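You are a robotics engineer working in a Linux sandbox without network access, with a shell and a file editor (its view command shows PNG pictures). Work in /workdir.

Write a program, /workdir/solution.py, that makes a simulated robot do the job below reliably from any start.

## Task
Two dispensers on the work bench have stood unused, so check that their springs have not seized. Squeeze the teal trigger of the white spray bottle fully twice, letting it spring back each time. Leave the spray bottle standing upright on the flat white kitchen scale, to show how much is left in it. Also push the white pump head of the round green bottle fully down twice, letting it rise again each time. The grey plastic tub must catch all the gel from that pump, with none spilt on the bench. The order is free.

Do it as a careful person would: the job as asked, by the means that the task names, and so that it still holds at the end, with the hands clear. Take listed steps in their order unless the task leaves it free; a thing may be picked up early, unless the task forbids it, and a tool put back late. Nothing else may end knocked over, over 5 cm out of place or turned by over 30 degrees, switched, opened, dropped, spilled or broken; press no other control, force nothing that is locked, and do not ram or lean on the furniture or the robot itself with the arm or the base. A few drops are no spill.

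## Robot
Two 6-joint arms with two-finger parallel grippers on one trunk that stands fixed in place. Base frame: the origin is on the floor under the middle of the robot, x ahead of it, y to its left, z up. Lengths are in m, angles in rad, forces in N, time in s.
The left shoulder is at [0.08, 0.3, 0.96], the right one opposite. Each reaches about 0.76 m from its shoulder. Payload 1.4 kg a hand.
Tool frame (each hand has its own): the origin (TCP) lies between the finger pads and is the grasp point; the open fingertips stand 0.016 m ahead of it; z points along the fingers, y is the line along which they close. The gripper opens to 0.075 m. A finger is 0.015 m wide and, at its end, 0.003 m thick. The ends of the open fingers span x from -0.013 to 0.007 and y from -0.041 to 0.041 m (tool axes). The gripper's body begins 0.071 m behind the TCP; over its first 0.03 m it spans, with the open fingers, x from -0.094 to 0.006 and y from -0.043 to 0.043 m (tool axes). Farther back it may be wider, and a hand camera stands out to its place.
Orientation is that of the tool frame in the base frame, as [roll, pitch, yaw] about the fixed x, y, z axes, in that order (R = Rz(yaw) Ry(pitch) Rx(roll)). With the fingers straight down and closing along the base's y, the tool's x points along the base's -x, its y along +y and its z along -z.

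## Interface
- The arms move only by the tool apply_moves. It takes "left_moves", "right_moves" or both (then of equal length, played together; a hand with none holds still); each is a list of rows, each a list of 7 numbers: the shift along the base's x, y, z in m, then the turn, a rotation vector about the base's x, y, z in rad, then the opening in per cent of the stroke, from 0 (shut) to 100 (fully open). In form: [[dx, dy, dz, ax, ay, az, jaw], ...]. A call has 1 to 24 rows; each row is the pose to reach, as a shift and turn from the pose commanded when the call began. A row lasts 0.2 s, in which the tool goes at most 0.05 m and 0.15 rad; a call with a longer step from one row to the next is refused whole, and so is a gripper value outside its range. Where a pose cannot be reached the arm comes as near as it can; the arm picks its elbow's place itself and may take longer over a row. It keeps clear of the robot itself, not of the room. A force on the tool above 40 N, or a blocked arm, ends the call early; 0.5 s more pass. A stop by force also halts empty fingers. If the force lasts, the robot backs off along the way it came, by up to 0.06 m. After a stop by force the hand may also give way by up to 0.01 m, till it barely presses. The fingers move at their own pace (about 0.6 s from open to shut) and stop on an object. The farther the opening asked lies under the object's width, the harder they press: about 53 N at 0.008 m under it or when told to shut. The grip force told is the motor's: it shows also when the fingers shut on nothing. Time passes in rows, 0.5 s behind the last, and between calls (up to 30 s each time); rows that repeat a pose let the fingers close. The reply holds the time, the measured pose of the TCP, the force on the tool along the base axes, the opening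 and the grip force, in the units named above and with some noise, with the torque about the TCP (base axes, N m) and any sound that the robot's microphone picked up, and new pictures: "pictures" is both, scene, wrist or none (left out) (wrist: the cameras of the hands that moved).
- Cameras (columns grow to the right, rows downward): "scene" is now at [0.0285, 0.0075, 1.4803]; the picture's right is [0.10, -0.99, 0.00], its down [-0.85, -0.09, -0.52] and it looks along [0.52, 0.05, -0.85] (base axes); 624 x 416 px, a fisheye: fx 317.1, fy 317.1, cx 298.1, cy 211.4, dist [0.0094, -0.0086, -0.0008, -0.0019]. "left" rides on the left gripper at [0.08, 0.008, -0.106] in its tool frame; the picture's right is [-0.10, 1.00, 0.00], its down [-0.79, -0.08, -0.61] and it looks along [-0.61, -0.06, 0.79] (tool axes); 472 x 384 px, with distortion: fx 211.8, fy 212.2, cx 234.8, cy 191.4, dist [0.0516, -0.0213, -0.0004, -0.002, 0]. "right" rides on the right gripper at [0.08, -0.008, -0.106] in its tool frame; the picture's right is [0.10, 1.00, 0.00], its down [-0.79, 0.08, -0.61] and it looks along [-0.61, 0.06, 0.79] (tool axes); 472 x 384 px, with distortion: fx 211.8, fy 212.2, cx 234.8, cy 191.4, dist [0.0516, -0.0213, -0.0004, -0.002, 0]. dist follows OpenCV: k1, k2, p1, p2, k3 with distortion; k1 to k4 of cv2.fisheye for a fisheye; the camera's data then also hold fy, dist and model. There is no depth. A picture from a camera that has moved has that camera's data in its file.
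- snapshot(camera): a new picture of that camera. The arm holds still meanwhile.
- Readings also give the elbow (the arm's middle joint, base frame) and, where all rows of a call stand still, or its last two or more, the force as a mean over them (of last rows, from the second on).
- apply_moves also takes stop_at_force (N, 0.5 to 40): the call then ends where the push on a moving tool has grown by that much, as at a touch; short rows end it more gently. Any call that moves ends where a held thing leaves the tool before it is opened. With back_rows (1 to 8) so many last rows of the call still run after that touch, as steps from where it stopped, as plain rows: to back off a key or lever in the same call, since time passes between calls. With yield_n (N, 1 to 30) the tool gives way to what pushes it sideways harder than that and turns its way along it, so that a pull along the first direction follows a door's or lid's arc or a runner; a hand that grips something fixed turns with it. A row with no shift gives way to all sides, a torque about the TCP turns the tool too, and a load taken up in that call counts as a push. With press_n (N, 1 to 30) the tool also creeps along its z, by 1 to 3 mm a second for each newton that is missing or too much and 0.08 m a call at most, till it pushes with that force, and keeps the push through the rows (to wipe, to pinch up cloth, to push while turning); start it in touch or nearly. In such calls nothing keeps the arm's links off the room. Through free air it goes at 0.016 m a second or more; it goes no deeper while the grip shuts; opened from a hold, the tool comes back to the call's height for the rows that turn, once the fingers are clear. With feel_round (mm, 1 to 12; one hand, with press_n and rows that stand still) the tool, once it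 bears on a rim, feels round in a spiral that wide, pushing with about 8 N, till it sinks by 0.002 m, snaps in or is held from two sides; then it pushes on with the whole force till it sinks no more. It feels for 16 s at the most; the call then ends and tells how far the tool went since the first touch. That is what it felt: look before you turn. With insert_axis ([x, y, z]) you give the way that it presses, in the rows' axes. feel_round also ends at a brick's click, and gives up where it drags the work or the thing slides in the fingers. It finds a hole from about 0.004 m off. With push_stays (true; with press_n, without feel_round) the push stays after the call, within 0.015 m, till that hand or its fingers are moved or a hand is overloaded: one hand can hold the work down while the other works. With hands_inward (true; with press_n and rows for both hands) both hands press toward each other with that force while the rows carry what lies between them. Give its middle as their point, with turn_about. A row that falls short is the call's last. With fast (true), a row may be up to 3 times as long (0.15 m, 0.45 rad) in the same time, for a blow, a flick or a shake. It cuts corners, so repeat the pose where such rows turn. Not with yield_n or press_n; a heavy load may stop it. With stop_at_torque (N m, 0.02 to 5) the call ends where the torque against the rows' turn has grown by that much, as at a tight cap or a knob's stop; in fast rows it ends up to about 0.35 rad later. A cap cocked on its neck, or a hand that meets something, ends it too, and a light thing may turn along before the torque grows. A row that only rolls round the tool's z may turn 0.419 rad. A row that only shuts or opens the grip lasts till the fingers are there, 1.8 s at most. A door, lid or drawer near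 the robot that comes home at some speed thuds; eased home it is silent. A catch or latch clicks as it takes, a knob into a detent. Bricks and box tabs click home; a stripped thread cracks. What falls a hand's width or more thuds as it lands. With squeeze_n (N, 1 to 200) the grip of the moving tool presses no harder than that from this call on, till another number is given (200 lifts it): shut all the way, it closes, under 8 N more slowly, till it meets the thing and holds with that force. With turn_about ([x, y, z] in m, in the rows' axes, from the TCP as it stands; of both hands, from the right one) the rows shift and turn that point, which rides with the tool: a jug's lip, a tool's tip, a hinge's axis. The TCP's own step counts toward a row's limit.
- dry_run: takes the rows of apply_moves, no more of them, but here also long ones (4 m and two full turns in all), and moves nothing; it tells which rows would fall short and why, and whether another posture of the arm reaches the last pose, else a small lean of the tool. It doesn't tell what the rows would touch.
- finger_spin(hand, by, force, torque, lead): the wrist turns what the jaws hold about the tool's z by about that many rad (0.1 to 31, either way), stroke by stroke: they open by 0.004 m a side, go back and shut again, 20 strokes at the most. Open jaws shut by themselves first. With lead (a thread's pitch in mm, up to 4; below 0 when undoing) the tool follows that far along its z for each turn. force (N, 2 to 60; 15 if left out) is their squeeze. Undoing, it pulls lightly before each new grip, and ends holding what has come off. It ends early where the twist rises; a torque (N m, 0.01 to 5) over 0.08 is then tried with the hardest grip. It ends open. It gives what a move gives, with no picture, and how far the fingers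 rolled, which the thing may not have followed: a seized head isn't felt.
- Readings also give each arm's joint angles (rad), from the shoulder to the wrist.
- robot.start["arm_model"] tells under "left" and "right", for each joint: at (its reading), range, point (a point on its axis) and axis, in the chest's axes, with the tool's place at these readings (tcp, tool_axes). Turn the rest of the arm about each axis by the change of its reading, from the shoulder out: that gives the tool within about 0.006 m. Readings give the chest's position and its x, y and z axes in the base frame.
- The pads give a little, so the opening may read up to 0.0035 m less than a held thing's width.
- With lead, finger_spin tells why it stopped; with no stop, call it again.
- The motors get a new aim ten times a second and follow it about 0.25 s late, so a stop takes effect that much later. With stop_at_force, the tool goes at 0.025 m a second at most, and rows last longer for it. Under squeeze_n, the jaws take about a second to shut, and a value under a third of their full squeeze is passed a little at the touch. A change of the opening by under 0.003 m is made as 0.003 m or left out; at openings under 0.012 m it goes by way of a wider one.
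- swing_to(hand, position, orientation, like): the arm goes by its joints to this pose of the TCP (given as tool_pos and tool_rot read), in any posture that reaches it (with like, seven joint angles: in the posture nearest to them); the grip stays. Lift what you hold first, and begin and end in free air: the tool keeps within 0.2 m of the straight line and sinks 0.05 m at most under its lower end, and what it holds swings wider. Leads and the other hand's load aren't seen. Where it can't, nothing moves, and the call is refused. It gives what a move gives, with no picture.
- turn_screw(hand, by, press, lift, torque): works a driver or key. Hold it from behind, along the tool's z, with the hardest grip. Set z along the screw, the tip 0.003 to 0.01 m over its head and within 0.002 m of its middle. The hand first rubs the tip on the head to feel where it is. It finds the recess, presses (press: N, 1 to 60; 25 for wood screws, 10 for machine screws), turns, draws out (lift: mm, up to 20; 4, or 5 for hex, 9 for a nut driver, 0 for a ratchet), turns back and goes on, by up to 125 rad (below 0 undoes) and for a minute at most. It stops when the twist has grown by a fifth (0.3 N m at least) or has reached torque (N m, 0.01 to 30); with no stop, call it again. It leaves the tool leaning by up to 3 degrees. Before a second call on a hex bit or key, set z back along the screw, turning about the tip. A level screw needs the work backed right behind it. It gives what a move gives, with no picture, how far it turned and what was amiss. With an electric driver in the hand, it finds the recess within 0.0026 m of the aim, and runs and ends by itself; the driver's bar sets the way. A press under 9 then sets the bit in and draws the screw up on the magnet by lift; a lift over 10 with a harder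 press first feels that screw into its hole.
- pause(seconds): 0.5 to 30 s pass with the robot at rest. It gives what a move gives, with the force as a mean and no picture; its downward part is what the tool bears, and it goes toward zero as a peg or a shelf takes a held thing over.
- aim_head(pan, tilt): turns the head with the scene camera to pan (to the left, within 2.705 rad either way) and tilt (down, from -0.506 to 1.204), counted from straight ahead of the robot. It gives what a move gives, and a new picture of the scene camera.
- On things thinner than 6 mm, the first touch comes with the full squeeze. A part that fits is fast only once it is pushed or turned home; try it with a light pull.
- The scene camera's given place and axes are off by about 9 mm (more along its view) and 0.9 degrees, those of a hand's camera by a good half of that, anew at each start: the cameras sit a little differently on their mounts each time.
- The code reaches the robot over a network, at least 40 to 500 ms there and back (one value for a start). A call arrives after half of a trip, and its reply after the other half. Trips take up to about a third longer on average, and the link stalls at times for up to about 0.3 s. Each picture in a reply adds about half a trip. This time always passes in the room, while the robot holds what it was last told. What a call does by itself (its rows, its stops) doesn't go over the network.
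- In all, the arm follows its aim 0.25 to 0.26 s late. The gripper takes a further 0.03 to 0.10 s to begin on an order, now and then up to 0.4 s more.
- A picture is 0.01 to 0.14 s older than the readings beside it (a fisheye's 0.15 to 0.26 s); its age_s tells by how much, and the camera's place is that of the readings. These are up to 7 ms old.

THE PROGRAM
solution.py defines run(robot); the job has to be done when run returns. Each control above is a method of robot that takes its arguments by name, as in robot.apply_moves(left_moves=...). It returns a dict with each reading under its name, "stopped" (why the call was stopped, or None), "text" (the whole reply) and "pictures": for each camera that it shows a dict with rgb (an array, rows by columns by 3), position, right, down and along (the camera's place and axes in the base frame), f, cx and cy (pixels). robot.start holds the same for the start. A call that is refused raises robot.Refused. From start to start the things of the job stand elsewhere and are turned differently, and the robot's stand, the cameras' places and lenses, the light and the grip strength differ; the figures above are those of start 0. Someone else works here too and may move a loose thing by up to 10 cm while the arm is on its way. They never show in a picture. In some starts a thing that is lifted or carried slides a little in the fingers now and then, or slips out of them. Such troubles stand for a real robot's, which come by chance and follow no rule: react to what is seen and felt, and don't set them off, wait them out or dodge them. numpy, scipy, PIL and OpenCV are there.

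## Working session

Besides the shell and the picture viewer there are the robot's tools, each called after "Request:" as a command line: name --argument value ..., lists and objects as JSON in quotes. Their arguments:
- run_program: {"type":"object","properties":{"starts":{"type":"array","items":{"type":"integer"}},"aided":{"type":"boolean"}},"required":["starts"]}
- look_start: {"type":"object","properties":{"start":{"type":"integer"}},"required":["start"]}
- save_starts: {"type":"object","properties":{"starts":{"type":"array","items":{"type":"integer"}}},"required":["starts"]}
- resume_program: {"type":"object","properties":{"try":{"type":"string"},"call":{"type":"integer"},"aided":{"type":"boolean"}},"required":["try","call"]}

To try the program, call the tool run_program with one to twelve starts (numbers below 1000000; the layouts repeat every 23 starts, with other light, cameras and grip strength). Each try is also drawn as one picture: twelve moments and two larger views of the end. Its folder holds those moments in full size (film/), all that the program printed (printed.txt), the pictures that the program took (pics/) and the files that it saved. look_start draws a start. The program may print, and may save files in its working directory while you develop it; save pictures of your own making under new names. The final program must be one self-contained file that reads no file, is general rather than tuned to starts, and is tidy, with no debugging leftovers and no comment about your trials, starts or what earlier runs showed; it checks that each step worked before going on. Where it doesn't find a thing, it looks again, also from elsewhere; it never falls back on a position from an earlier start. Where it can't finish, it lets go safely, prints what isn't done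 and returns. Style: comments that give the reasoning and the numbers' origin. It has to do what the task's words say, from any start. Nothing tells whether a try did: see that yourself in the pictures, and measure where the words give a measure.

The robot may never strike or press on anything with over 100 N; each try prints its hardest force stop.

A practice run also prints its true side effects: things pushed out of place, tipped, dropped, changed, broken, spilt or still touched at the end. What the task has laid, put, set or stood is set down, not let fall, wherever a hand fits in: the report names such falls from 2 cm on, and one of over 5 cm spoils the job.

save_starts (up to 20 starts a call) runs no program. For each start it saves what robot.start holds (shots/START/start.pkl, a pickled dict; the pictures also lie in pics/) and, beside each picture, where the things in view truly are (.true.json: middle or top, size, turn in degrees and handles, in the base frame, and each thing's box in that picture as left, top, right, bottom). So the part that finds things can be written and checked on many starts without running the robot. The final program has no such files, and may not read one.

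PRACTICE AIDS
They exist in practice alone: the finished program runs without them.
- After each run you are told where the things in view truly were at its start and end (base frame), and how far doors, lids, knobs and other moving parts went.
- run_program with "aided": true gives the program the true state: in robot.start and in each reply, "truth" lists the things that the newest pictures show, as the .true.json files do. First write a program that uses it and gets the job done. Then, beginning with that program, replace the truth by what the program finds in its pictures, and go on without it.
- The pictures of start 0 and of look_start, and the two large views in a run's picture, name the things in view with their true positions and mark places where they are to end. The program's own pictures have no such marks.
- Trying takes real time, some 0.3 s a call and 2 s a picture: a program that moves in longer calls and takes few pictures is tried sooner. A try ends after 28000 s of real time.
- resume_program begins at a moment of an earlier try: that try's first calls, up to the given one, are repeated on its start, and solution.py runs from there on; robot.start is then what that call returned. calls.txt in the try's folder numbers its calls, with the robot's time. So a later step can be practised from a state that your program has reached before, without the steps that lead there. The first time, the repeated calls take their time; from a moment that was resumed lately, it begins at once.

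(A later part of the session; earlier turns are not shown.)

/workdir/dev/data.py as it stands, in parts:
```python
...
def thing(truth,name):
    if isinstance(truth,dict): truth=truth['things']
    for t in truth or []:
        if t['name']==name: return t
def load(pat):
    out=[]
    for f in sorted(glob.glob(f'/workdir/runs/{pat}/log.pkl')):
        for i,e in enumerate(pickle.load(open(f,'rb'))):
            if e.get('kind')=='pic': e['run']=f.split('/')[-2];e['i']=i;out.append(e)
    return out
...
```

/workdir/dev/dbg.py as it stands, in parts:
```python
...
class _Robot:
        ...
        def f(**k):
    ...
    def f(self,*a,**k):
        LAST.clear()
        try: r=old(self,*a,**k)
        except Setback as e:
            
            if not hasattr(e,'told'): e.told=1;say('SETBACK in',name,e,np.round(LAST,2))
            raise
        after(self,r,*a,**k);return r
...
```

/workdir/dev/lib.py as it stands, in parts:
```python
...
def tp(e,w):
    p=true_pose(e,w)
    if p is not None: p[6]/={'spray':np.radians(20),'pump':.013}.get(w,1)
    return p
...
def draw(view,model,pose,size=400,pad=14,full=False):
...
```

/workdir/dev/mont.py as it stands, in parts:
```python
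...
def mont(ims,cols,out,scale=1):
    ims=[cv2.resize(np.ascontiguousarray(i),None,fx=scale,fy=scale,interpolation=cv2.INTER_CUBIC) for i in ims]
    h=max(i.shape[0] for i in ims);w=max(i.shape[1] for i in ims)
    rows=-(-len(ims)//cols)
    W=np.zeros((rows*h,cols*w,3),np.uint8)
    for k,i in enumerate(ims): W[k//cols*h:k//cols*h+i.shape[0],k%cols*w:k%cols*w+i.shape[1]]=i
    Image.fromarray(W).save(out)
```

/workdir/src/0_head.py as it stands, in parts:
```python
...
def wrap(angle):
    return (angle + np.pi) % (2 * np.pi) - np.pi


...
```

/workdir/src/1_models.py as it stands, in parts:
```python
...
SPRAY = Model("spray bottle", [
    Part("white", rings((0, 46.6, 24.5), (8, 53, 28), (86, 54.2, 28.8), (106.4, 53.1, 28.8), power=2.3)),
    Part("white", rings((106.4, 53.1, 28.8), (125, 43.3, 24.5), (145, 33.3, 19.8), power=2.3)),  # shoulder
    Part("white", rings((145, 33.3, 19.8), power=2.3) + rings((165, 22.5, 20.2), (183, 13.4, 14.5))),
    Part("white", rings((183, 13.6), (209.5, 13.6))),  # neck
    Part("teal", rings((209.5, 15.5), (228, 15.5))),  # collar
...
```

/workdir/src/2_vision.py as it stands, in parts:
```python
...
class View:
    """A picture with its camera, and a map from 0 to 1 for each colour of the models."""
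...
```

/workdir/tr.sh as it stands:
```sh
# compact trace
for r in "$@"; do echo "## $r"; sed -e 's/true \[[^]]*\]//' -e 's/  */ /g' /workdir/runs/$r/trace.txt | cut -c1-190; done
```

```bash
cd /workdir && python sum.py 022; sh tr.sh 022_start26 | tail -70
```

```text
022_start24 calls 111 low {'pump': 0.84, 'spray': 0.42} | done
  pump 0.92/0.95@125 0.94/1.00@153 0.97/1.00@159 0.96/1.00@162 | 0.91/0.95@125 0.95/1.00@152 1.03/1.00@161 |
   [ -89 -228 -23 ] in(0,-9) gap30.9 L8.0/w-0.109 [ -88 -227 16 ] L7.6/w-0.093 [ 4 -3 16 ] [-1 -7 -1 ] in(90,37) gap51.3 click gap51.3 click [-4 -0 -2 ]
022_start25 calls 102 low {'pump': 0.84, 'spray': 0.5} | done
  pump 1.00/1.00@134 | 0.99/1.00@131 |
   [ 77 -159 -14 ] in(0,-62) gap30.4 L9.2/w-0.086 [ 72 -160 14 ] L8.8/w-0.115 [ 7 -4 14 ] L8.7/w-0.088 [ 0 -2 15 ] [-4 -3 2 ] in(90,38) gap51.6 click gap48.4 click [-4 -3 1 ]
022_start26 calls 115 low {'pump': 0.88, 'spray': 0.45} | done
  pump 0.97/1.00@138 0.95/1.00@152 | 0.96/1.00@137 0.94/1.00@150 |
   [ -83 -143 -19 ] in(0,-16) gap31.2 L8.7/w-0.109 [ -87 -149 17 ] L1.0/w-0.007 [ -1 -16 9 ] L2.8/w-0.053 [ 6 -5 6 ] [ 5 -7 -1 ] in(90,42) gap49.2 click gap48.3 click [ 6 -8 -1 ]
022_start27 calls 106 low {'pump': 0.86, 'spray': 0.43} | done
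  pump 0.98/1.00@139 0.96/1.00@153 | 0.97/1.00@138 0.96/1.00@157 |
   [ -68 -157 -19 ] in(0,-55) gap30.4 L8.2/w-0.114 [ -73 -156 18 ] L7.4/w-0.108 [ 1 -0 18 ] [-5 -4 3 ] in(90,29) gap46.5 click gap52.5 click [-3 -2 2 ]
022_start28 calls 112 low {'pump': 0.75, 'spray': 0.54} | done
  pump 0.97/1.00@135 0.95/1.00@149 | 0.96/1.00@135 0.94/1.00@149 |
   [-101 -201 -21 ] in(0,-84) gap30.0 L9.1/w-0.104 [-106 -200 13 ] L8.4/w-0.102 [-1 11 18 ] L7.9/w-0.118 [ 2 -1 17 ] [ 0 -2 0 ] in(90,31) gap48.2 click gap51.8 click [ 1 3 -2 ]
022_start29 calls 186 low {'pump': 0.86, 'spray': 0.53} | done
  pump 0.93/0.98@133 0.94/1.00@153 1.00/1.00@153 | 0.88/0.93@135 0.95/1.00@151 0.94/1.00@158 |
   [ 14 -214 -18 ] in(90,-21) gap30.8 L8.7/w-0.099 [ 6 -197 22 ] L8.6/w-0.107 [ 0 -6 20 ] [-10 -11 8 ] in(90,-57) gap44.8 click gap45.2 click [ 2 -27 -9 ] in(90,-21) gap30.2 L8.0/w-0.107 [ 7 -21 16 ] L7.6/w-0.111 [-0 0 16 ] [-27 -12 1 ] in(94,-52) gap30.8 L8.4/w-0.108 [-29 -13 20 ] L7.8/w-0.097 [-0 1 20 ] [-10 -4 9 ]
 17 23.8 sight pump [0.89 0.89] yaw 0 tilt 0 | off [ 1 6 -2 -28 -9 13] trav 0.79/0.81 tcp [ -0.6 -1.1 180.4] gap 0.0 lag 0.081
 19 26.2 sight pump [0.89 0.89] yaw 0 tilt 0 | off [ 1 5 -6 -28 -5 19] trav 0.97/1.00 tcp [ 0.1 -0.7 177.8] gap 0.0 lag 0.138
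 21 28.2 sight pump [0.91 0.92] yaw 0 tilt 0 | off [ 0 5 -8 -27 -2 22] trav 0.95/1.00 tcp [ 0.4 -0.4 177.8] gap 0.0 lag 0.152
 25 32.7 sight pump [0.9 0.9] yaw 0 tilt 0 | off [ 0 6 2 -25 -9 11] trav 0.01/-0.00 tcp [ -2.7 -0.2 212.9] gap 0.0 lag -0.011
 26 32.7 scene [0.86 0.89] 
 pump yaw 0 tilt 0 | off [13 -1 8 5 -7 7] trav 0.00/-0.00 
 tub yaw 0 tilt 0 | off [10 1 15 14 2 -4] trav 0.00/0.00
 26 32.7 over tub 0.029
 28 36.1 sight pump [1. 1.] yaw 0 tilt 0 | off [ 1 5 -2 -26 -10 11] trav 0.65/0.67 tcp [ -2.7 0.2 182.4] gap 0.0 lag 0.069
 30 38.7 sight pump [0.87 0.88] yaw 0 tilt 0 | off [ 0 5 -7 -24 -3 19] trav 0.96/1.00 tcp [ -1.8 0.9 177.9] gap 0.0 lag 0.137
 32 40.7 sight pump [0.86 0.88] yaw 0 tilt 0 | off [ 0 5 -10 -26 0 21] trav 0.94/1.00 tcp [ -1.4 1.1 177.9] gap 0.0 lag 0.150
 36 45.3 sight pump [0.91 0.91] yaw 0 tilt 0 | off [ 1 5 2 -30 -9 11] trav 0.00/-0.00 tcp [ -2.8 1. 216.8] gap 0.0 lag -0.020
 36 45.3 == pump returned
 41 53.4 scene [-0.86 -0.98] 
 spray yaw -17 tilt 0 | off [ 6 0 4 19 -13 -6] trav 0.00/-0.00 
 scale yaw 0 tilt 0 | off [ 10 -1 5 10 -2 -11] trav 0.00/0.00
 41 53.4 foot on pan [ -83. -143. -19.] lean [-11. 6.]
 44 59.6 sight spray [0.77 0.77] yaw -17 tilt 0 | off [ -9 2 -11 -35 2 5] trav 0.00/-0.00 tcp [-105.8 -4.9 231.6] gap 75.0 
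 46 62.1 sight spray [0.72 0.67] yaw -17 tilt 0 | off [ -3 3 -11 -15 5 9] trav 0.00/-0.00 tcp [-79.6 -2. 198. ] gap 75.0 
 49 65.0 sight spray [0.58 0.57] yaw -17 tilt 0 | off [ 0 2 -10 -5 8 20] trav 0.00/-0.00 tcp [-43.6 -1.9 188.8] gap 75.0 
 51 66.5 sight spray [0.6 0.55] yaw -17 tilt 0 | off [ 0 1 -9 -7 9 24] trav 0.00/-0.00 tcp [-41. 1.7 191.6] gap 75.0 
 54 69.4 sight spray [0.45 0.44] yaw -17 tilt 0 | off [ 2 3 -8 -7 12 24] trav 0.00/-0.00 tcp [ -1.3 -2.7 190.7] gap 75.0 
 57 71.8 sight spray [0.46 0.46] yaw -17 tilt 0 | off [ 2 2 -7 -5 11 24] trav 0.00/-0.00 tcp [ -0.3 1.5 190.7] gap 75.0 
 57 71.8 closed in: angle 0 heading -16 joints [-0.47 -0.1 2.45 -0.75 0.17 -0. ]
 58 74.8 jaw 0 gap 31.2 
 59 79.7 carried [0. 0. 0.] load 0.0 lag [ 0.007 0.009 -0.01 0.004 -0.004 0.021] q [-0.06 0.18 2.14 -0.68 -1.19 0.05] z 1.045 gap 30.9
 62 83.4 carried [0. 0. 0.038] load 8.7 lag [ 0.003 -0.049 -0.048 -0.109 -0.016 0.001] q [-0.06 0.12 2.05 -0.53 -1.19 0.05] z 1.081 gap 30.9
 63 83.4 scene [0.96 0.97] 
 spray yaw -71 tilt 1 | off [ 6 1 6 4 -14 0] trav 0.00/-0.00 
 scale yaw 0 tilt 0 | off [ 10 0 4 15 -8 -12] trav 0.00/0.00
 63 83.4 foot on pan [ -87. -149. 17.] lean [-6. 11.]
 66 88.8 carried [ 0.083 0.15 -0. ] load 1.0 lag [ 0. 0.014 0.001 -0.007 0.015 0.016] q [ 0.26 0.27 1.82 -0.52 -1.2 0.06] z 1.101 gap 31.8
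 67 88.8 scene [0.88 1. ] 
 spray yaw -50 tilt 3 | off [ -5 -1 14 2 -18 -19] trav 0.00/-0.00 
 scale yaw 0 tilt 0 | off [ 9 -1 6 8 -6 -17] trav 0.00/0.00
 67 88.8 foot on pan [ -1. -16. 9.] lean [-12. -2.]
 70 92.2 carried [0.001 0.013 0.007] load 2.8 lag [ 0.011 -0.025 -0.017 -0.053 0.021 0.017] q [ 0.28 0.27 1.79 -0.44 -1.2 0.09] z 1.103 gap 31.8
 71 92.2 scene [0.91 0.99] 
 spray yaw -49 tilt 4 | off [ -2 3 11 43 -35 -21] trav 0.00/-0.00 
 scale yaw 0 tilt 0 | off [ 8 -1 6 7 -5 -19] trav 0.00/0.00
 71 92.2 foot on pan [ 6. -5. 6.] lean [-29. -1.]
 73 95.3 set down: floor 1.097 z 1.101
 74 98.2 jaw 100 gap 74.7 
 74 98.2 == weigh returned
 78 104.5 scene [0.94 0.97] 
 spray yaw -49 tilt 0 | off [ 3 2 6 23 -1 -19] trav 0.00/-0.00 
 scale yaw 0 tilt 0 | off [ 9 -1 6 9 -5 -17] trav 0.00/0.00
 78 104.5 foot on pan [ 5. -7. -1.] lean [ 4. -2.]
 81 109.7 sight spray [0.87 0.88] yaw -49 tilt 0 | off [-1 4 -7 28 -2 32] trav 0.00/-0.00 tcp [ 15.5 -125.6 242.9] gap 74.7 
 83 113.1 sight spray [0.75 0.76] yaw -49 tilt 0 | off [ 2 3 -7 -2 -1 33] trav 0.00/-0.00 tcp [ 13. -81.3 210.9] gap 74.7 
 86 116.6 sight spray [0.72 0.73] yaw -49 tilt 0 | off [ 4 2 -7 -30 3 30] trav 0.00/-0.00 tcp [ 11.6 -45.9 206.2] gap 74.7 
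 89 119.2 sight spray [0.69 0.69] yaw -49 tilt 0 | off [ 5 3 -6 -29 6 28] trav 0.00/-0.00 tcp [ 13.4 -45.3 202.7] gap 74.7 
 92 122.2 sight spray [0.65 0.64] yaw -49 tilt 0 | off [ 3 1 -7 -28 11 28] trav 0.00/-0.00 tcp [ 11.6 -3.3 205.9] gap 74.7 
 95 124.8 sight spray [0.63 0.63] yaw -49 tilt 0 | off [ 3 0 -7 -18 10 25] trav 0.00/-0.00 tcp [ 11.5 -3.9 203.6] gap 74.7 
 97 126.3 sight spray [0.64 0.65] yaw -49 tilt 0 | off [ 3 0 -7 -24 9 27] trav 0.00/-0.00 tcp [ 13.9 -4.8 205.1] gap 74.7 
 97 126.3 closed in: angle 90 heading 42 joints [-0.43 0.32 1.85 -0.57 1.13 -0.01]
 98 128.9 jaw 55 gap 49.2 click
 99 130.8 jaw 100 gap 75.0 
100 130.8 sight spray [0.63 0.63] yaw -50 tilt 0 | off [ 3 0 -7 -25 8 26] trav -0.00/-0.00 tcp [ 13.8 -3.6 204. ] gap 75.0 
103 133.8 sight spray [0.63 0.62] yaw -50 tilt 0 | off [ 4 1 -6 -33 8 25] trav 0.00/-0.00 tcp [ 14.6 -6.5 201.6] gap 75.0 
105 135.4 sight spray [0.64 0.64] yaw -50 tilt 0 | off [ 4 2 -7 -26 8 25] trav 0.00/-0.00 tcp [ 15.2 -6.4 205.2] gap 75.0 
108 137.9 sight spray [0.66 0.66] yaw -50 tilt 0 | off [ 4 3 -7 -28 9 27] trav 0.00/-0.00 tcp [ 12.8 -5. 205.7] gap 75.0 
109 140.5 jaw 55 gap 48.3 click
110 142.4 jaw 100 gap 75.0 
111 142.4 sight spray [0.68 0.67] yaw -50 tilt 0 | off [ 4 1 -8 -41 8 30] trav 0.10/-0.00 tcp [ 8.3 -2.7 203.4] gap 75.0 
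111 142.4 == squeeze returned
115 150.4 scene [0.93 0.97] 
 spray yaw -50 tilt 0 | off [ 4 2 5 25 5 -27] trav 0.00/-0.00 
 scale yaw 0 tilt 0 | off [ 9 -1 6 10 -5 -16] trav 0.00/0.00
115 150.4 foot on pan [ 6. -8. -1.] lean [ 10. -11.]
```

```bash
cd /workdir && ls runs/022_start26 runs/022_start26/film runs/022_start26/pics | head -80; cat runs/022_start26/calls.txt | sed -n 55,78p | cut -c1-200; cat dev/data.py dev/mont.py
```

```text
runs/022_start26:
calls.txt
film
film.png
log.pkl
pics
printed.txt
solution.py
trace.txt

runs/022_start26/film:
00_0s.png
01_11s.png
02_28s.png
03_44s.png
04_54s.png
05_69s.png
06_81s.png
07_89s.png
08_104s.png
09_119s.png
10_142s.png
11_151s.png

runs/022_start26/pics:
000_left.json
000_left.png
000_right.json
000_right.png
000_scene.json
000_scene.png
002_left.json
002_left.png
004_left.json
004_left.png
007_right.json
007_right.png
009_scene.json
009_scene.png
010_scene.json
010_scene.png
014_right.json
014_right.png
016_right.json
016_right.png
017_scene.json
017_scene.png
019_right.json
019_right.png
021_right.json
021_right.png
024_right.json
024_right.png
028_right.json
028_right.png
029_scene.json
029_scene.png
031_right.json
031_right.png
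034_right.json
034_right.png
036_right.json
036_right.png
041_right.json
041_right.png
046_scene.json
046_scene.png
047_scene.json
047_scene.png
051_left.json
051_left.png
053_left.json
053_left.png
057_left.json
057_left.png
059_left.json
059_left.png
063_left.json
063_left.png
066_left.json
55 71.0 s apply_moves
56 71.8 s apply_moves
57 72.1 s snapshot
58 74.8 s apply_moves
59 79.7 s apply_moves
60 81.2 s apply_moves
61 82.5 s apply_moves
62 83.4 s apply_moves
63 83.7 s snapshot
64 86.6 s apply_moves
65 87.7 s apply_moves
66 88.8 s apply_moves
67 89.1 s snapshot
68 90.4 s apply_moves
69 91.3 s apply_moves
70 92.2 s apply_moves
71 92.5 s snapshot
72 94.4 s apply_moves
73 95.3 s apply_moves
74 98.2 s apply_moves
75 100.2 s apply_moves
76 103.3 s apply_moves
77 104.5 s aim_head
78 104.8 s snapshot
import pickle,glob,numpy as np
def thing(truth,name):
    if isinstance(truth,dict): truth=truth['things']
    for t in truth or []:
        if t['name']==name: return t
def load(pat):
    out=[]
    for f in sorted(glob.glob(f'/workdir/runs/{pat}/log.pkl')):
        for i,e in enumerate(pickle.load(open(f,'rb'))):
            if e.get('kind')=='pic': e['run']=f.split('/')[-2];e['i']=i;out.append(e)
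    return out
def true_pose(e,what):
    T=e['truth']
    if what=='spray':
        s=thing(T,'spray bottle');t=thing(T,'spray bottle trigger')
        return s and np.array([*s['centre'][:2],s['centre'][2]+.08,np.radians(s['yaw']+180),0,0,np.radians(t['now']) if t else 0])
    if what=='pump':
        s=thing(T,'stain gel pump bottle');t=thing(T,'stain gel pump')
        return s and np.array([*s['centre'][:2],1.004,np.radians(s['yaw']-90),0,0,t['now'] if t else 0])
    if what=='scale':
        s=thing(T,'kitchen scale');return s and np.array([*s['centre'][:2],.878,np.radians(s['yaw']+90),0,0,0])
    if what=='tub':
        s=thing(T,'drip tub');return s and np.array([*s['centre'][:2],.96,np.radians(s['yaw']-90),0,0,0])
def starts():
    from scipy.spatial.transform import Rotation
    import json
    out=[]
    for f in sorted(glob.glob('/workdir/shots/*/start.pkl'),key=lambda f:int(f.split('/')[-2])):
        s=pickle.load(open(f,'rb'));n=f.split('/')[-2]
        for cam in('left','right','scene'):
            h=cam if cam!='scene' else 'left'
            out.append(dict(run=n,cam=cam,pic=s['pictures'][cam],p=np.array(s[h+'_tool_pos']),R=Rotation.from_euler('xyz',s[h+'_tool_rot']).as_matrix(),gap=s[h+'_finger_gap'],tag='start',truth=json.load(open(f'/workdir/shots/{n}/pics/000_{cam}.true.json'))))
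    return out
import sys,pickle,numpy as np,cv2
from PIL import Image
def mont(ims,cols,out,scale=1):
    ims=[cv2.resize(np.ascontiguousarray(i),None,fx=scale,fy=scale,interpolation=cv2.INTER_CUBIC) for i in ims]
    h=max(i.shape[0] for i in ims);w=max(i.shape[1] for i in ims)
    rows=-(-len(ims)//cols)
    W=np.zeros((rows*h,cols*w,3),np.uint8)
    for k,i in enumerate(ims): W[k//cols*h:k//cols*h+i.shape[0],k%cols*w:k%cols*w+i.shape[1]]=i
    Image.fromarray(W).save(out)
```

```bash
cd /workdir/dev && cat > t_slide.py <<'E'
from lib import *
import pickle
L=pickle.load(open('../runs/022_start26/log.pkl','rb'))
ims=[]
for e in L:
    if e['kind']=='move' and 58<=e['n']<=74:
        r=e['res'];print(e['n'],len(e['rows']),np.round(r['left_tool_pos'],4)*1000,r['left_ft_force'],r['left_finger_gap'],r['left_grasp_force'],r['stopped'],r.get('heard'))
    if e['kind']=='pic' and e['cam']=='scene' and e['n'] in(63,67,71):
        t=thing(e['truth'],'spray bottle');print('truth',e['n'],t['centre'],t.get('tilt'))
        v=View(e['pic']);f=[f for f in e['fits'] if f[0]=='spray bottle'][0]
        ims.append(draw(v,SPRAY,f[1],600,40))
mont(ims,3,'../m.png')
E
python t_slide.py
```

```text
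58 6 [ 471.9  122.6 1043.3] [-1.4, -0.1, 0.5] 0.0312 58.0 None None
59 21 [ 470.3  120.4 1044.9] [-6.5, -2.2, -1.1] 0.0309 57.5 None None
60 4 [ 470.2  120.5 1067.6] [-1.8, -0.2, -12.9] 0.0309 57.9 None None
61 2 [ 470.7  120.5 1080.5] [1.0, -0.4, -7.8] 0.0309 57.4 None None
62 1 [ 470.7  120.7 1080.8] [2.0, -0.2, -7.3] 0.0309 57.0 None None
truth 63 [0.467, 0.112, 1.029] 1
64 10 [ 551.5  270.3 1102.1] [-7.5, -3.5, -7.7] 0.0318 57.7 None None
65 2 [ 553.3  269.3 1101.5] [1.7, 0.7, 0.1] 0.0318 58.1 None None
66 2 [ 553.5  270.5 1100.9] [0.0, 0.9, 2.6] 0.0318 58.3 None None
truth 67 [0.557, 0.248, 1.014] 3
68 2 [ 554.5  280.4 1102.6] [2.2, -1.3, -2.1] 0.0318 58.0 None None
69 1 [ 554.7  280.8 1102.7] [1.4, -1.6, -2.2] 0.0318 58.0 None None
70 1 [ 554.6  283.2 1102.6] [4.7, -0.2, -1.6] 0.0318 57.5 None None
truth 71 [0.56, 0.258, 1.014] 4
72 5 [ 553.7  281.3 1101.4] [-0.6, -0.8, 0.5] 0.0315 57.9 None None
73 1 [ 553.5  280.1 1101.3] [-2.1, -1.2, -2.0] 0.0315 57.9 None None
74 6 [ 553.1  279.5 1101.4] [0.7, -0.2, 0.5] 0.0747 0.1 None None
```

View /workdir/m.png

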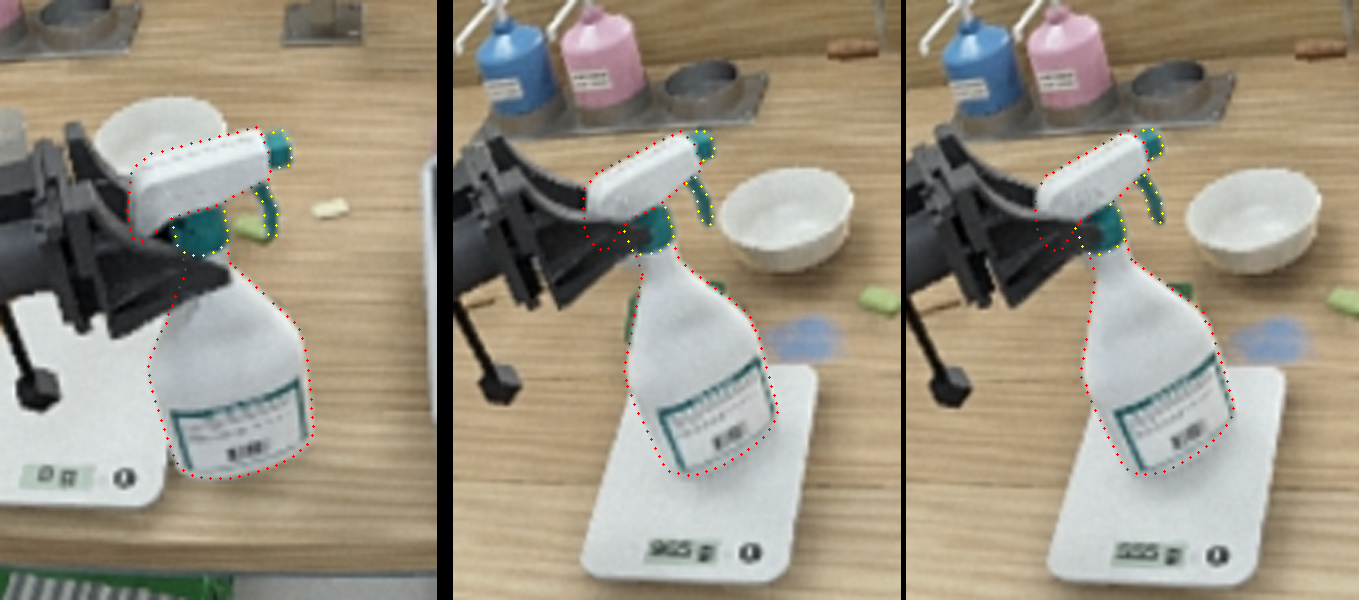

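```bash
cd /workdir/dev && cat > t_slide.py <<'E'
from lib import *
import pickle
L=pickle.load(open('../runs/022_start29/log.pkl','rb'))
ims=[]
for e in L:
    if e['kind']=='pic' and e['cam']=='scene':
        F=[f for f in e['fits'] if f[0]=='spray bottle']
        if not F: continue
        t=tp(e,'spray');v=View(e['pic']);f=max(F,key=lambda f:f[2])
        s=max([f for f in e['fits'] if f[0]=='scale'],key=lambda f:f[2])
        d=f[1]-t;d[3]=wrap(d[3]);print(e['n'],'yaw %.0f'%np.degrees(wrap(t[3])),'match %.2f'%f[2],(d[:6]*1000).round(),'scale',((s[1]-tp(e,'scale'))[:3]*1000).round(), 'prior',None if f[5] is None else ((f[5]-t)[:3]*1000).round())
        ims.append(draw(v,SPRAY,f[1],480,20))
mont(ims[:10],5,'../m.png')
E
python t_slide.py
```

```text
49 yaw -111 match 0.96 [ 3. 11.  0. -4.  0. -3.] scale [ 5. 10.  1.] prior None
79 yaw -169 match 0.92 [ 4.  6.  3.  3. 34. 28.] scale [ 6. 10. -0.] prior [11.  4. -1.]
82 yaw -146 match 0.83 [ 5.  9.  1.  3.  1. -2.] scale [ 6. 10. -1.] prior [ 4. 14.  2.]
89 yaw -147 match 0.87 [-3.  6.  7.  7.  6. -5.] scale [ 6. 10. -1.] prior [ 8. 11. 19.]
124 yaw -113 match 0.89 [15. 15. -9. 31.  4. -1.] scale [ 6. 10. -0.] prior None
144 yaw -149 match 0.81 [22. 17. -9.  4. 10. -5.] scale [ 6. 10. -0.] prior [ 21.  16. -11.]
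147 yaw -146 match 0.79 [22. 19. -9. -4.  7. -4.] scale [ 6. 10. -0.] prior [22. 18. -9.]
154 yaw -146 match 0.87 [ 6. 10. -0. -3.  7.  1.] scale [ 6. 10. -1.] prior [31. 22. 16.]
175 yaw -143 match 0.81 [  4.   9.   2. -14.   2.  -1.] scale [ 6. 10. -1.] prior [ 6. 10.  3.]
179 yaw -143 match 0.82 [  4.   8.   2.  -9.  13. -11.] scale [ 6. 10. -1.] prior [5. 9. 1.]
186 yaw -143 match 0.90 [-4.  5.  8.  4.  6. -6.] scale [ 6. 10. -1.] prior [ 4.  8. 19.]
```

View /workdir/m.png

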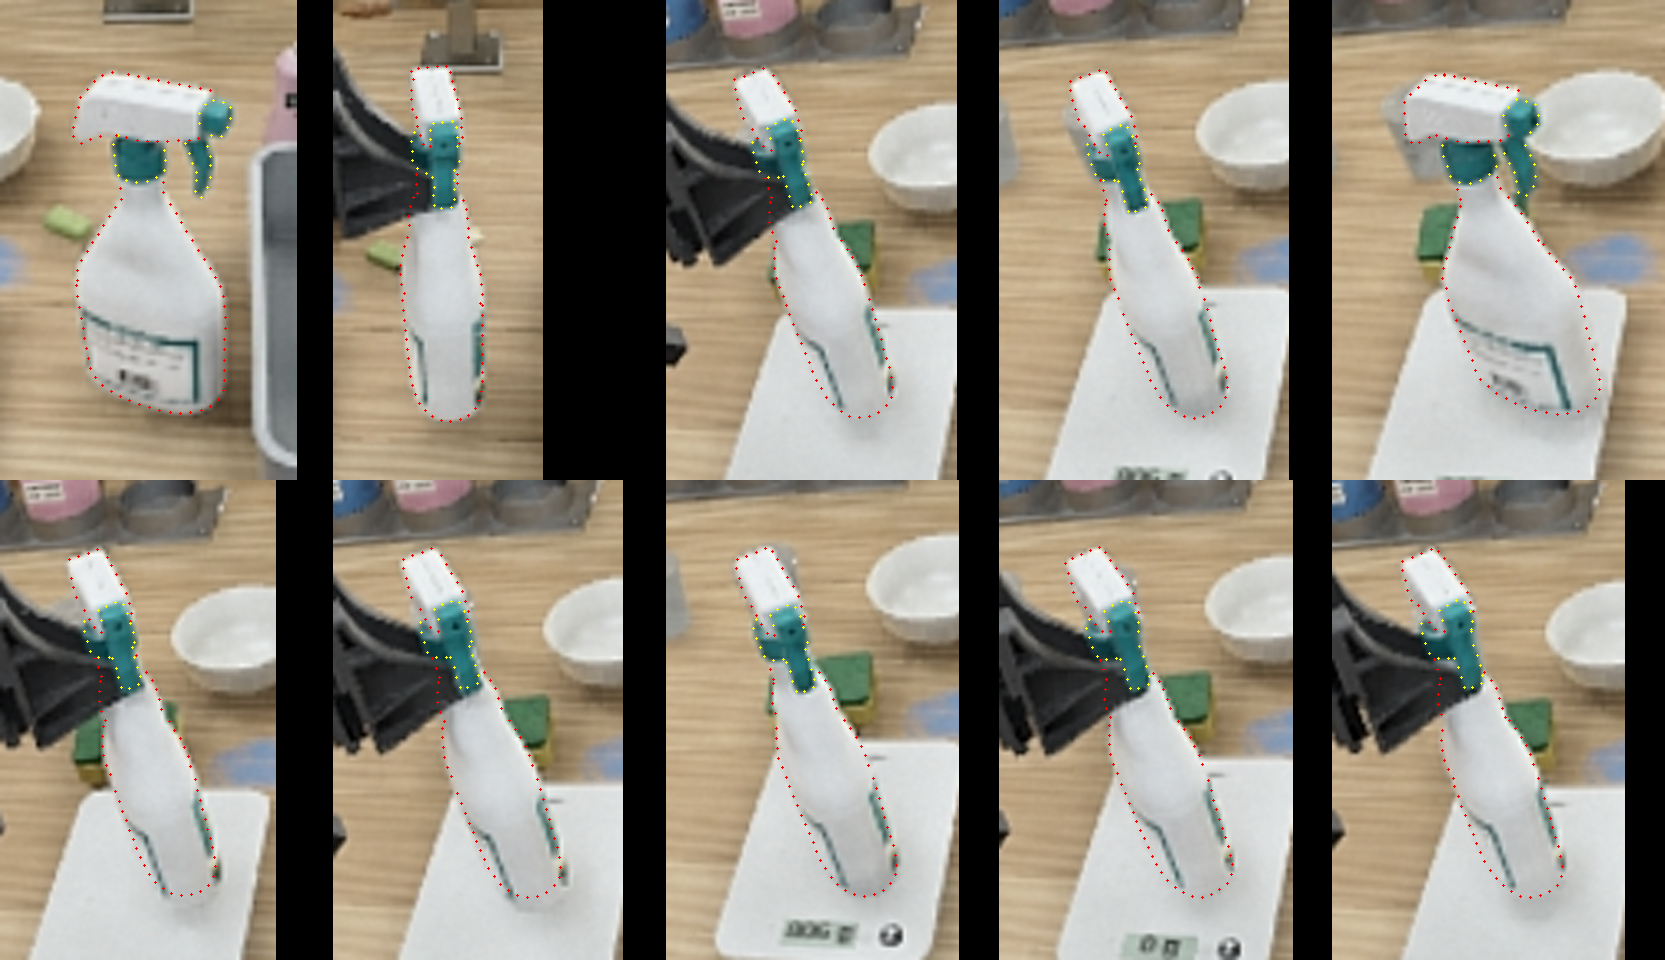

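```bash
cd /workdir && sh tr.sh 022_start29 | sed -n '/ 92 /,/124 /p' | head -40; for s in 24 25 26 27 28; do sh tr.sh 022_start$s | grep -B2 -A2 "jaw 55" | grep -v "closed in" | cut -c1-150; done
```

```text
 92 143.3 sight spray [0.88 0.87] yaw -147 tilt 0 | off [ -6 0 -10 -44 45 23] trav 0.00/-0.00 tcp [ 15.3 -130.3 247.5] gap 74.8 
 94 147.4 sight spray [0.74 0.75] yaw -147 tilt 0 | off [ -3 1 -4 -25 51 27] trav 0.00/-0.00 tcp [ 15.8 -82. 203.8] gap 74.8 
 96 149.5 sight spray [0.77 0.77] yaw -147 tilt 0 | off [ -2 1 -2 -26 53 29] trav 0.00/-0.00 tcp [ 14.6 -79.7 208.6] gap 74.8 
 99 153.5 sight spray [0.75 0.74] yaw -147 tilt 0 | off [ -2 2 0 -32 46 28] trav 0.00/-0.00 tcp [ 15.4 -45.9 204. ] gap 74.8 
101 155.6 sight spray [0.77 0.76] yaw -147 tilt 0 | off [ -2 2 0 -30 43 27] trav 0.00/-0.00 tcp [ 15.9 -45.4 204.7] gap 74.8 
103 157.6 sight spray [0.76 0.75] yaw -147 tilt 0 | off [ -2 2 0 -29 43 25] trav 0.00/-0.00 tcp [ 15.5 -45.6 204.9] gap 74.8 
106 161.4 sight spray [0.57 0.56] yaw -147 tilt 0 | off [ -3 -1 2 -25 28 18] trav 0.00/-0.00 tcp [ 11.9 -7.6 202.4] gap 74.8 
108 163.5 sight spray [0.53 0.53] yaw -147 tilt 0 | off [ -3 -1 3 -18 21 12] trav 0.00/-0.00 tcp [ 13.5 -5.3 204.7] gap 74.8 
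108 163.5 closed in: angle 90 heading -57 joints [ 0.23 0.23 1.89 -0.46 -1.25 0.09]
109 166.6 jaw 55 gap 44.8 click
110 168.7 jaw 100 gap 74.8 
111 168.7 sight spray [0.6 0.61] yaw -130 tilt 0 | off [ -4 0 1 -36 23 16] trav 0.17/-0.00 tcp [ 1.2 -12.7 204.8] gap 74.8 
113 171.9 sight spray [0.59 0.62] yaw -123 tilt 0 | off [ -5 1 6 -12 -3 11] trav 0.00/-0.00 tcp [ 11.2 -7.3 200.1] gap 74.8 
115 174.4 sight spray [0.55 0.56] yaw -123 tilt 0 | off [ -7 1 7 -8 -16 4] trav 0.00/-0.00 tcp [ 13.5 -4.3 205.2] gap 74.8 
117 176.4 sight spray [0.57 0.56] yaw -123 tilt 0 | off [ -7 1 7 -3 -19 1] trav 0.00/-0.00 tcp [ 14.9 -6. 205.4] gap 74.8 
118 179.6 jaw 55 gap 45.2 click
119 181.7 jaw 100 gap 75.0 
120 181.7 sight spray [0.66 0.67] yaw -113 tilt 0 | off [ -7 2 8 1 -17 5] trav 0.04/-0.00 tcp [ 4.2 -10.6 204. ] gap 75.0 
120 181.7 == squeeze returned
124 190.2 scene [ 0.36 -0.89 0.96] 
 98 129.6 sight spray [0.73 0.74] yaw -54 tilt 0 | off [ -7 2 3 8 -59 -59] trav 0.00/-0.00 tcp [ 14. -3.1 203.5] gap 74.8 
 99 132.2 jaw 55 gap 51.3 click
100 134.1 jaw 100 gap 75.1 
101 134.1 sight spray [0.73 0.76] yaw -56 tilt 0 | off [ -6 3 3 16 -59 -57] trav 0.01/-0.00 tcp [ 13.9 -3.3 202. ] gap 75.1 
104 137.0 sight spray [0.72 0.72] yaw -56 tilt 0 | off [ -6 3 3 13 -61 -57] trav 0.00/-0.00 tcp [ 13.4 -4. 202.9] gap 75.1 
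105 139.6 jaw 55 gap 51.3 click
106 141.5 jaw 100 gap 74.5 
107 141.5 sight spray [0.72 0.72] yaw -57 tilt 0 | off [ -6 2 3 2 -60 -57] trav 0.00/-0.00 tcp [ 14.2 -3.1 207.3] gap 74.5 
 89 109.3 sight spray [0.7 0.71] yaw -53 tilt 0 | off [-13 -2 6 -18 -32 -27] trav 0.00/-0.00 tcp [ 12.6 -4.5 206.3] gap 74.4 
 90 111.7 jaw 55 gap 51.6 click
 91 113.6 jaw 100 gap 74.8 
 92 113.6 sight spray [0.73 0.74] yaw -54 tilt 0 | off [-12 -1 6 -21 -32 -28] trav -0.01/-0.00 tcp [ 14.3 -4.8 205.4] gap 74.8 
 95 116.3 sight spray [0.7 0.69] yaw -54 tilt 0 | off [-13 0 6 -21 -34 -29] trav 0.00/-0.00 tcp [ 13.4 -6.7 203.9] gap 74.8 
 96 118.7 jaw 55 gap 48.4 click
 97 120.6 jaw 100 gap 75.2 
 98 120.6 sight spray [0.78 0.8 ] yaw -55 tilt 0 | off [-13 -1 6 -13 -32 -27] trav 0.11/-0.00 tcp [ 8.7 -5.5 205.7] gap 75.2 
 97 126.3 sight spray [0.64 0.65] yaw -49 tilt 0 | off [ 3 0 -7 -24 9 27] trav 0.00/-0.00 tcp [ 13.9 -4.8 205.1] gap 74.7 
 98 128.9 jaw 55 gap 49.2 click
 99 130.8 jaw 100 gap 75.0 
100 130.8 sight spray [0.63 0.63] yaw -50 tilt 0 | off [ 3 0 -7 -25 8 26] trav -0.00/-0.00 tcp [ 13.8 -3.6 204. ] gap 75.0 
--
105 135.4 sight spray [0.64 0.64] yaw -50 tilt 0 | off [ 4 2 -7 -26 8 25] trav 0.00/-0.00 tcp [ 15.2 -6.4 205.2] gap 75.0 
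108 137.9 sight spray [0.66 0.66] yaw -50 tilt 0 | off [ 4 3 -7 -28 9 27] trav 0.00/-0.00 tcp [ 12.8 -5. 205.7] gap 75.0 
109 140.5 jaw 55 gap 48.3 click
110 142.4 jaw 100 gap 75.0 
111 142.4 sight spray [0.68 0.67] yaw -50 tilt 0 | off [ 4 1 -8 -41 8 30] trav 0.10/-0.00 tcp [ 8.3 -2.7 203.4] gap 75.0 
 93 144.3 sight spray [0.64 0.63] yaw -67 tilt 0 | off [ -9 1 5 -11 -23 -11] trav 0.00/-0.00 tcp [ 13.8 -4.3 201.7] gap 74.9 
 94 147.4 jaw 55 gap 46.5 click
 95 149.5 jaw 100 gap 74.5 
 96 149.5 sight spray [0.65 0.66] yaw -65 tilt 0 | off [ -9 0 5 -17 -20 -10] trav 0.08/-0.00 tcp [ 8.4 -5.2 202.8] gap 74.5 
 99 153.4 sight spray [0.62 0.61] yaw -65 tilt 0 | off [ -9 -2 5 -22 -19 -13] trav 0.00/-0.00 tcp [ 11.4 -4.7 203. ] gap 74.5 
100 156.6 jaw 55 gap 52.5 click
101 158.8 jaw 100 gap 74.5 
102 158.8 sight spray [0.66 0.67] yaw -68 tilt 0 | off [ -8 0 5 -10 -21 -10] trav 0.02/-0.00 tcp [ 16.5 -3.1 205.5] gap 74.5 
 93 133.1 sight spray [0.67 0.67] yaw -59 tilt 0 | off [ -9 6 11 -48 -86 -52] trav 0.00/-0.00 tcp [ 13.4 -3.8 202.6] gap 74.6 
 94 135.9 jaw 55 gap 48.2 click
 95 137.9 jaw 100 gap 74.9 
 96 137.9 sight spray [0.63 0.65] yaw -57 tilt 0 | off [-11 3 10 -32 -88 -55] trav 0.05/-0.00 tcp [ 10.6 -2.9 201.2] gap 74.9 
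--
102 143.9 sight spray [0.74 0.73] yaw -57 tilt 0 | off [ -9 6 11 -38 -86 -56] trav 0.00/-0.00 tcp [ 15.2 -6.2 201.3] gap 74.9 
105 146.7 sight spray [0.66 0.66] yaw -58 tilt 0 | off [ -9 5 10 -30 -85 -54] trav 0.00/-0.00 tcp [ 13.3 -3.5 204.1] gap 74.9 
106 149.5 jaw 55 gap 51.8 click
107 151.5 jaw 100 gap 74.9 
108 151.5 sight spray [0.65 0.67] yaw -59 tilt 0 | off [ -9 6 11 -35 -85 -56] trav -0.03/-0.00 tcp [ 13.4 -3.5 203.5] gap 74.9 
```

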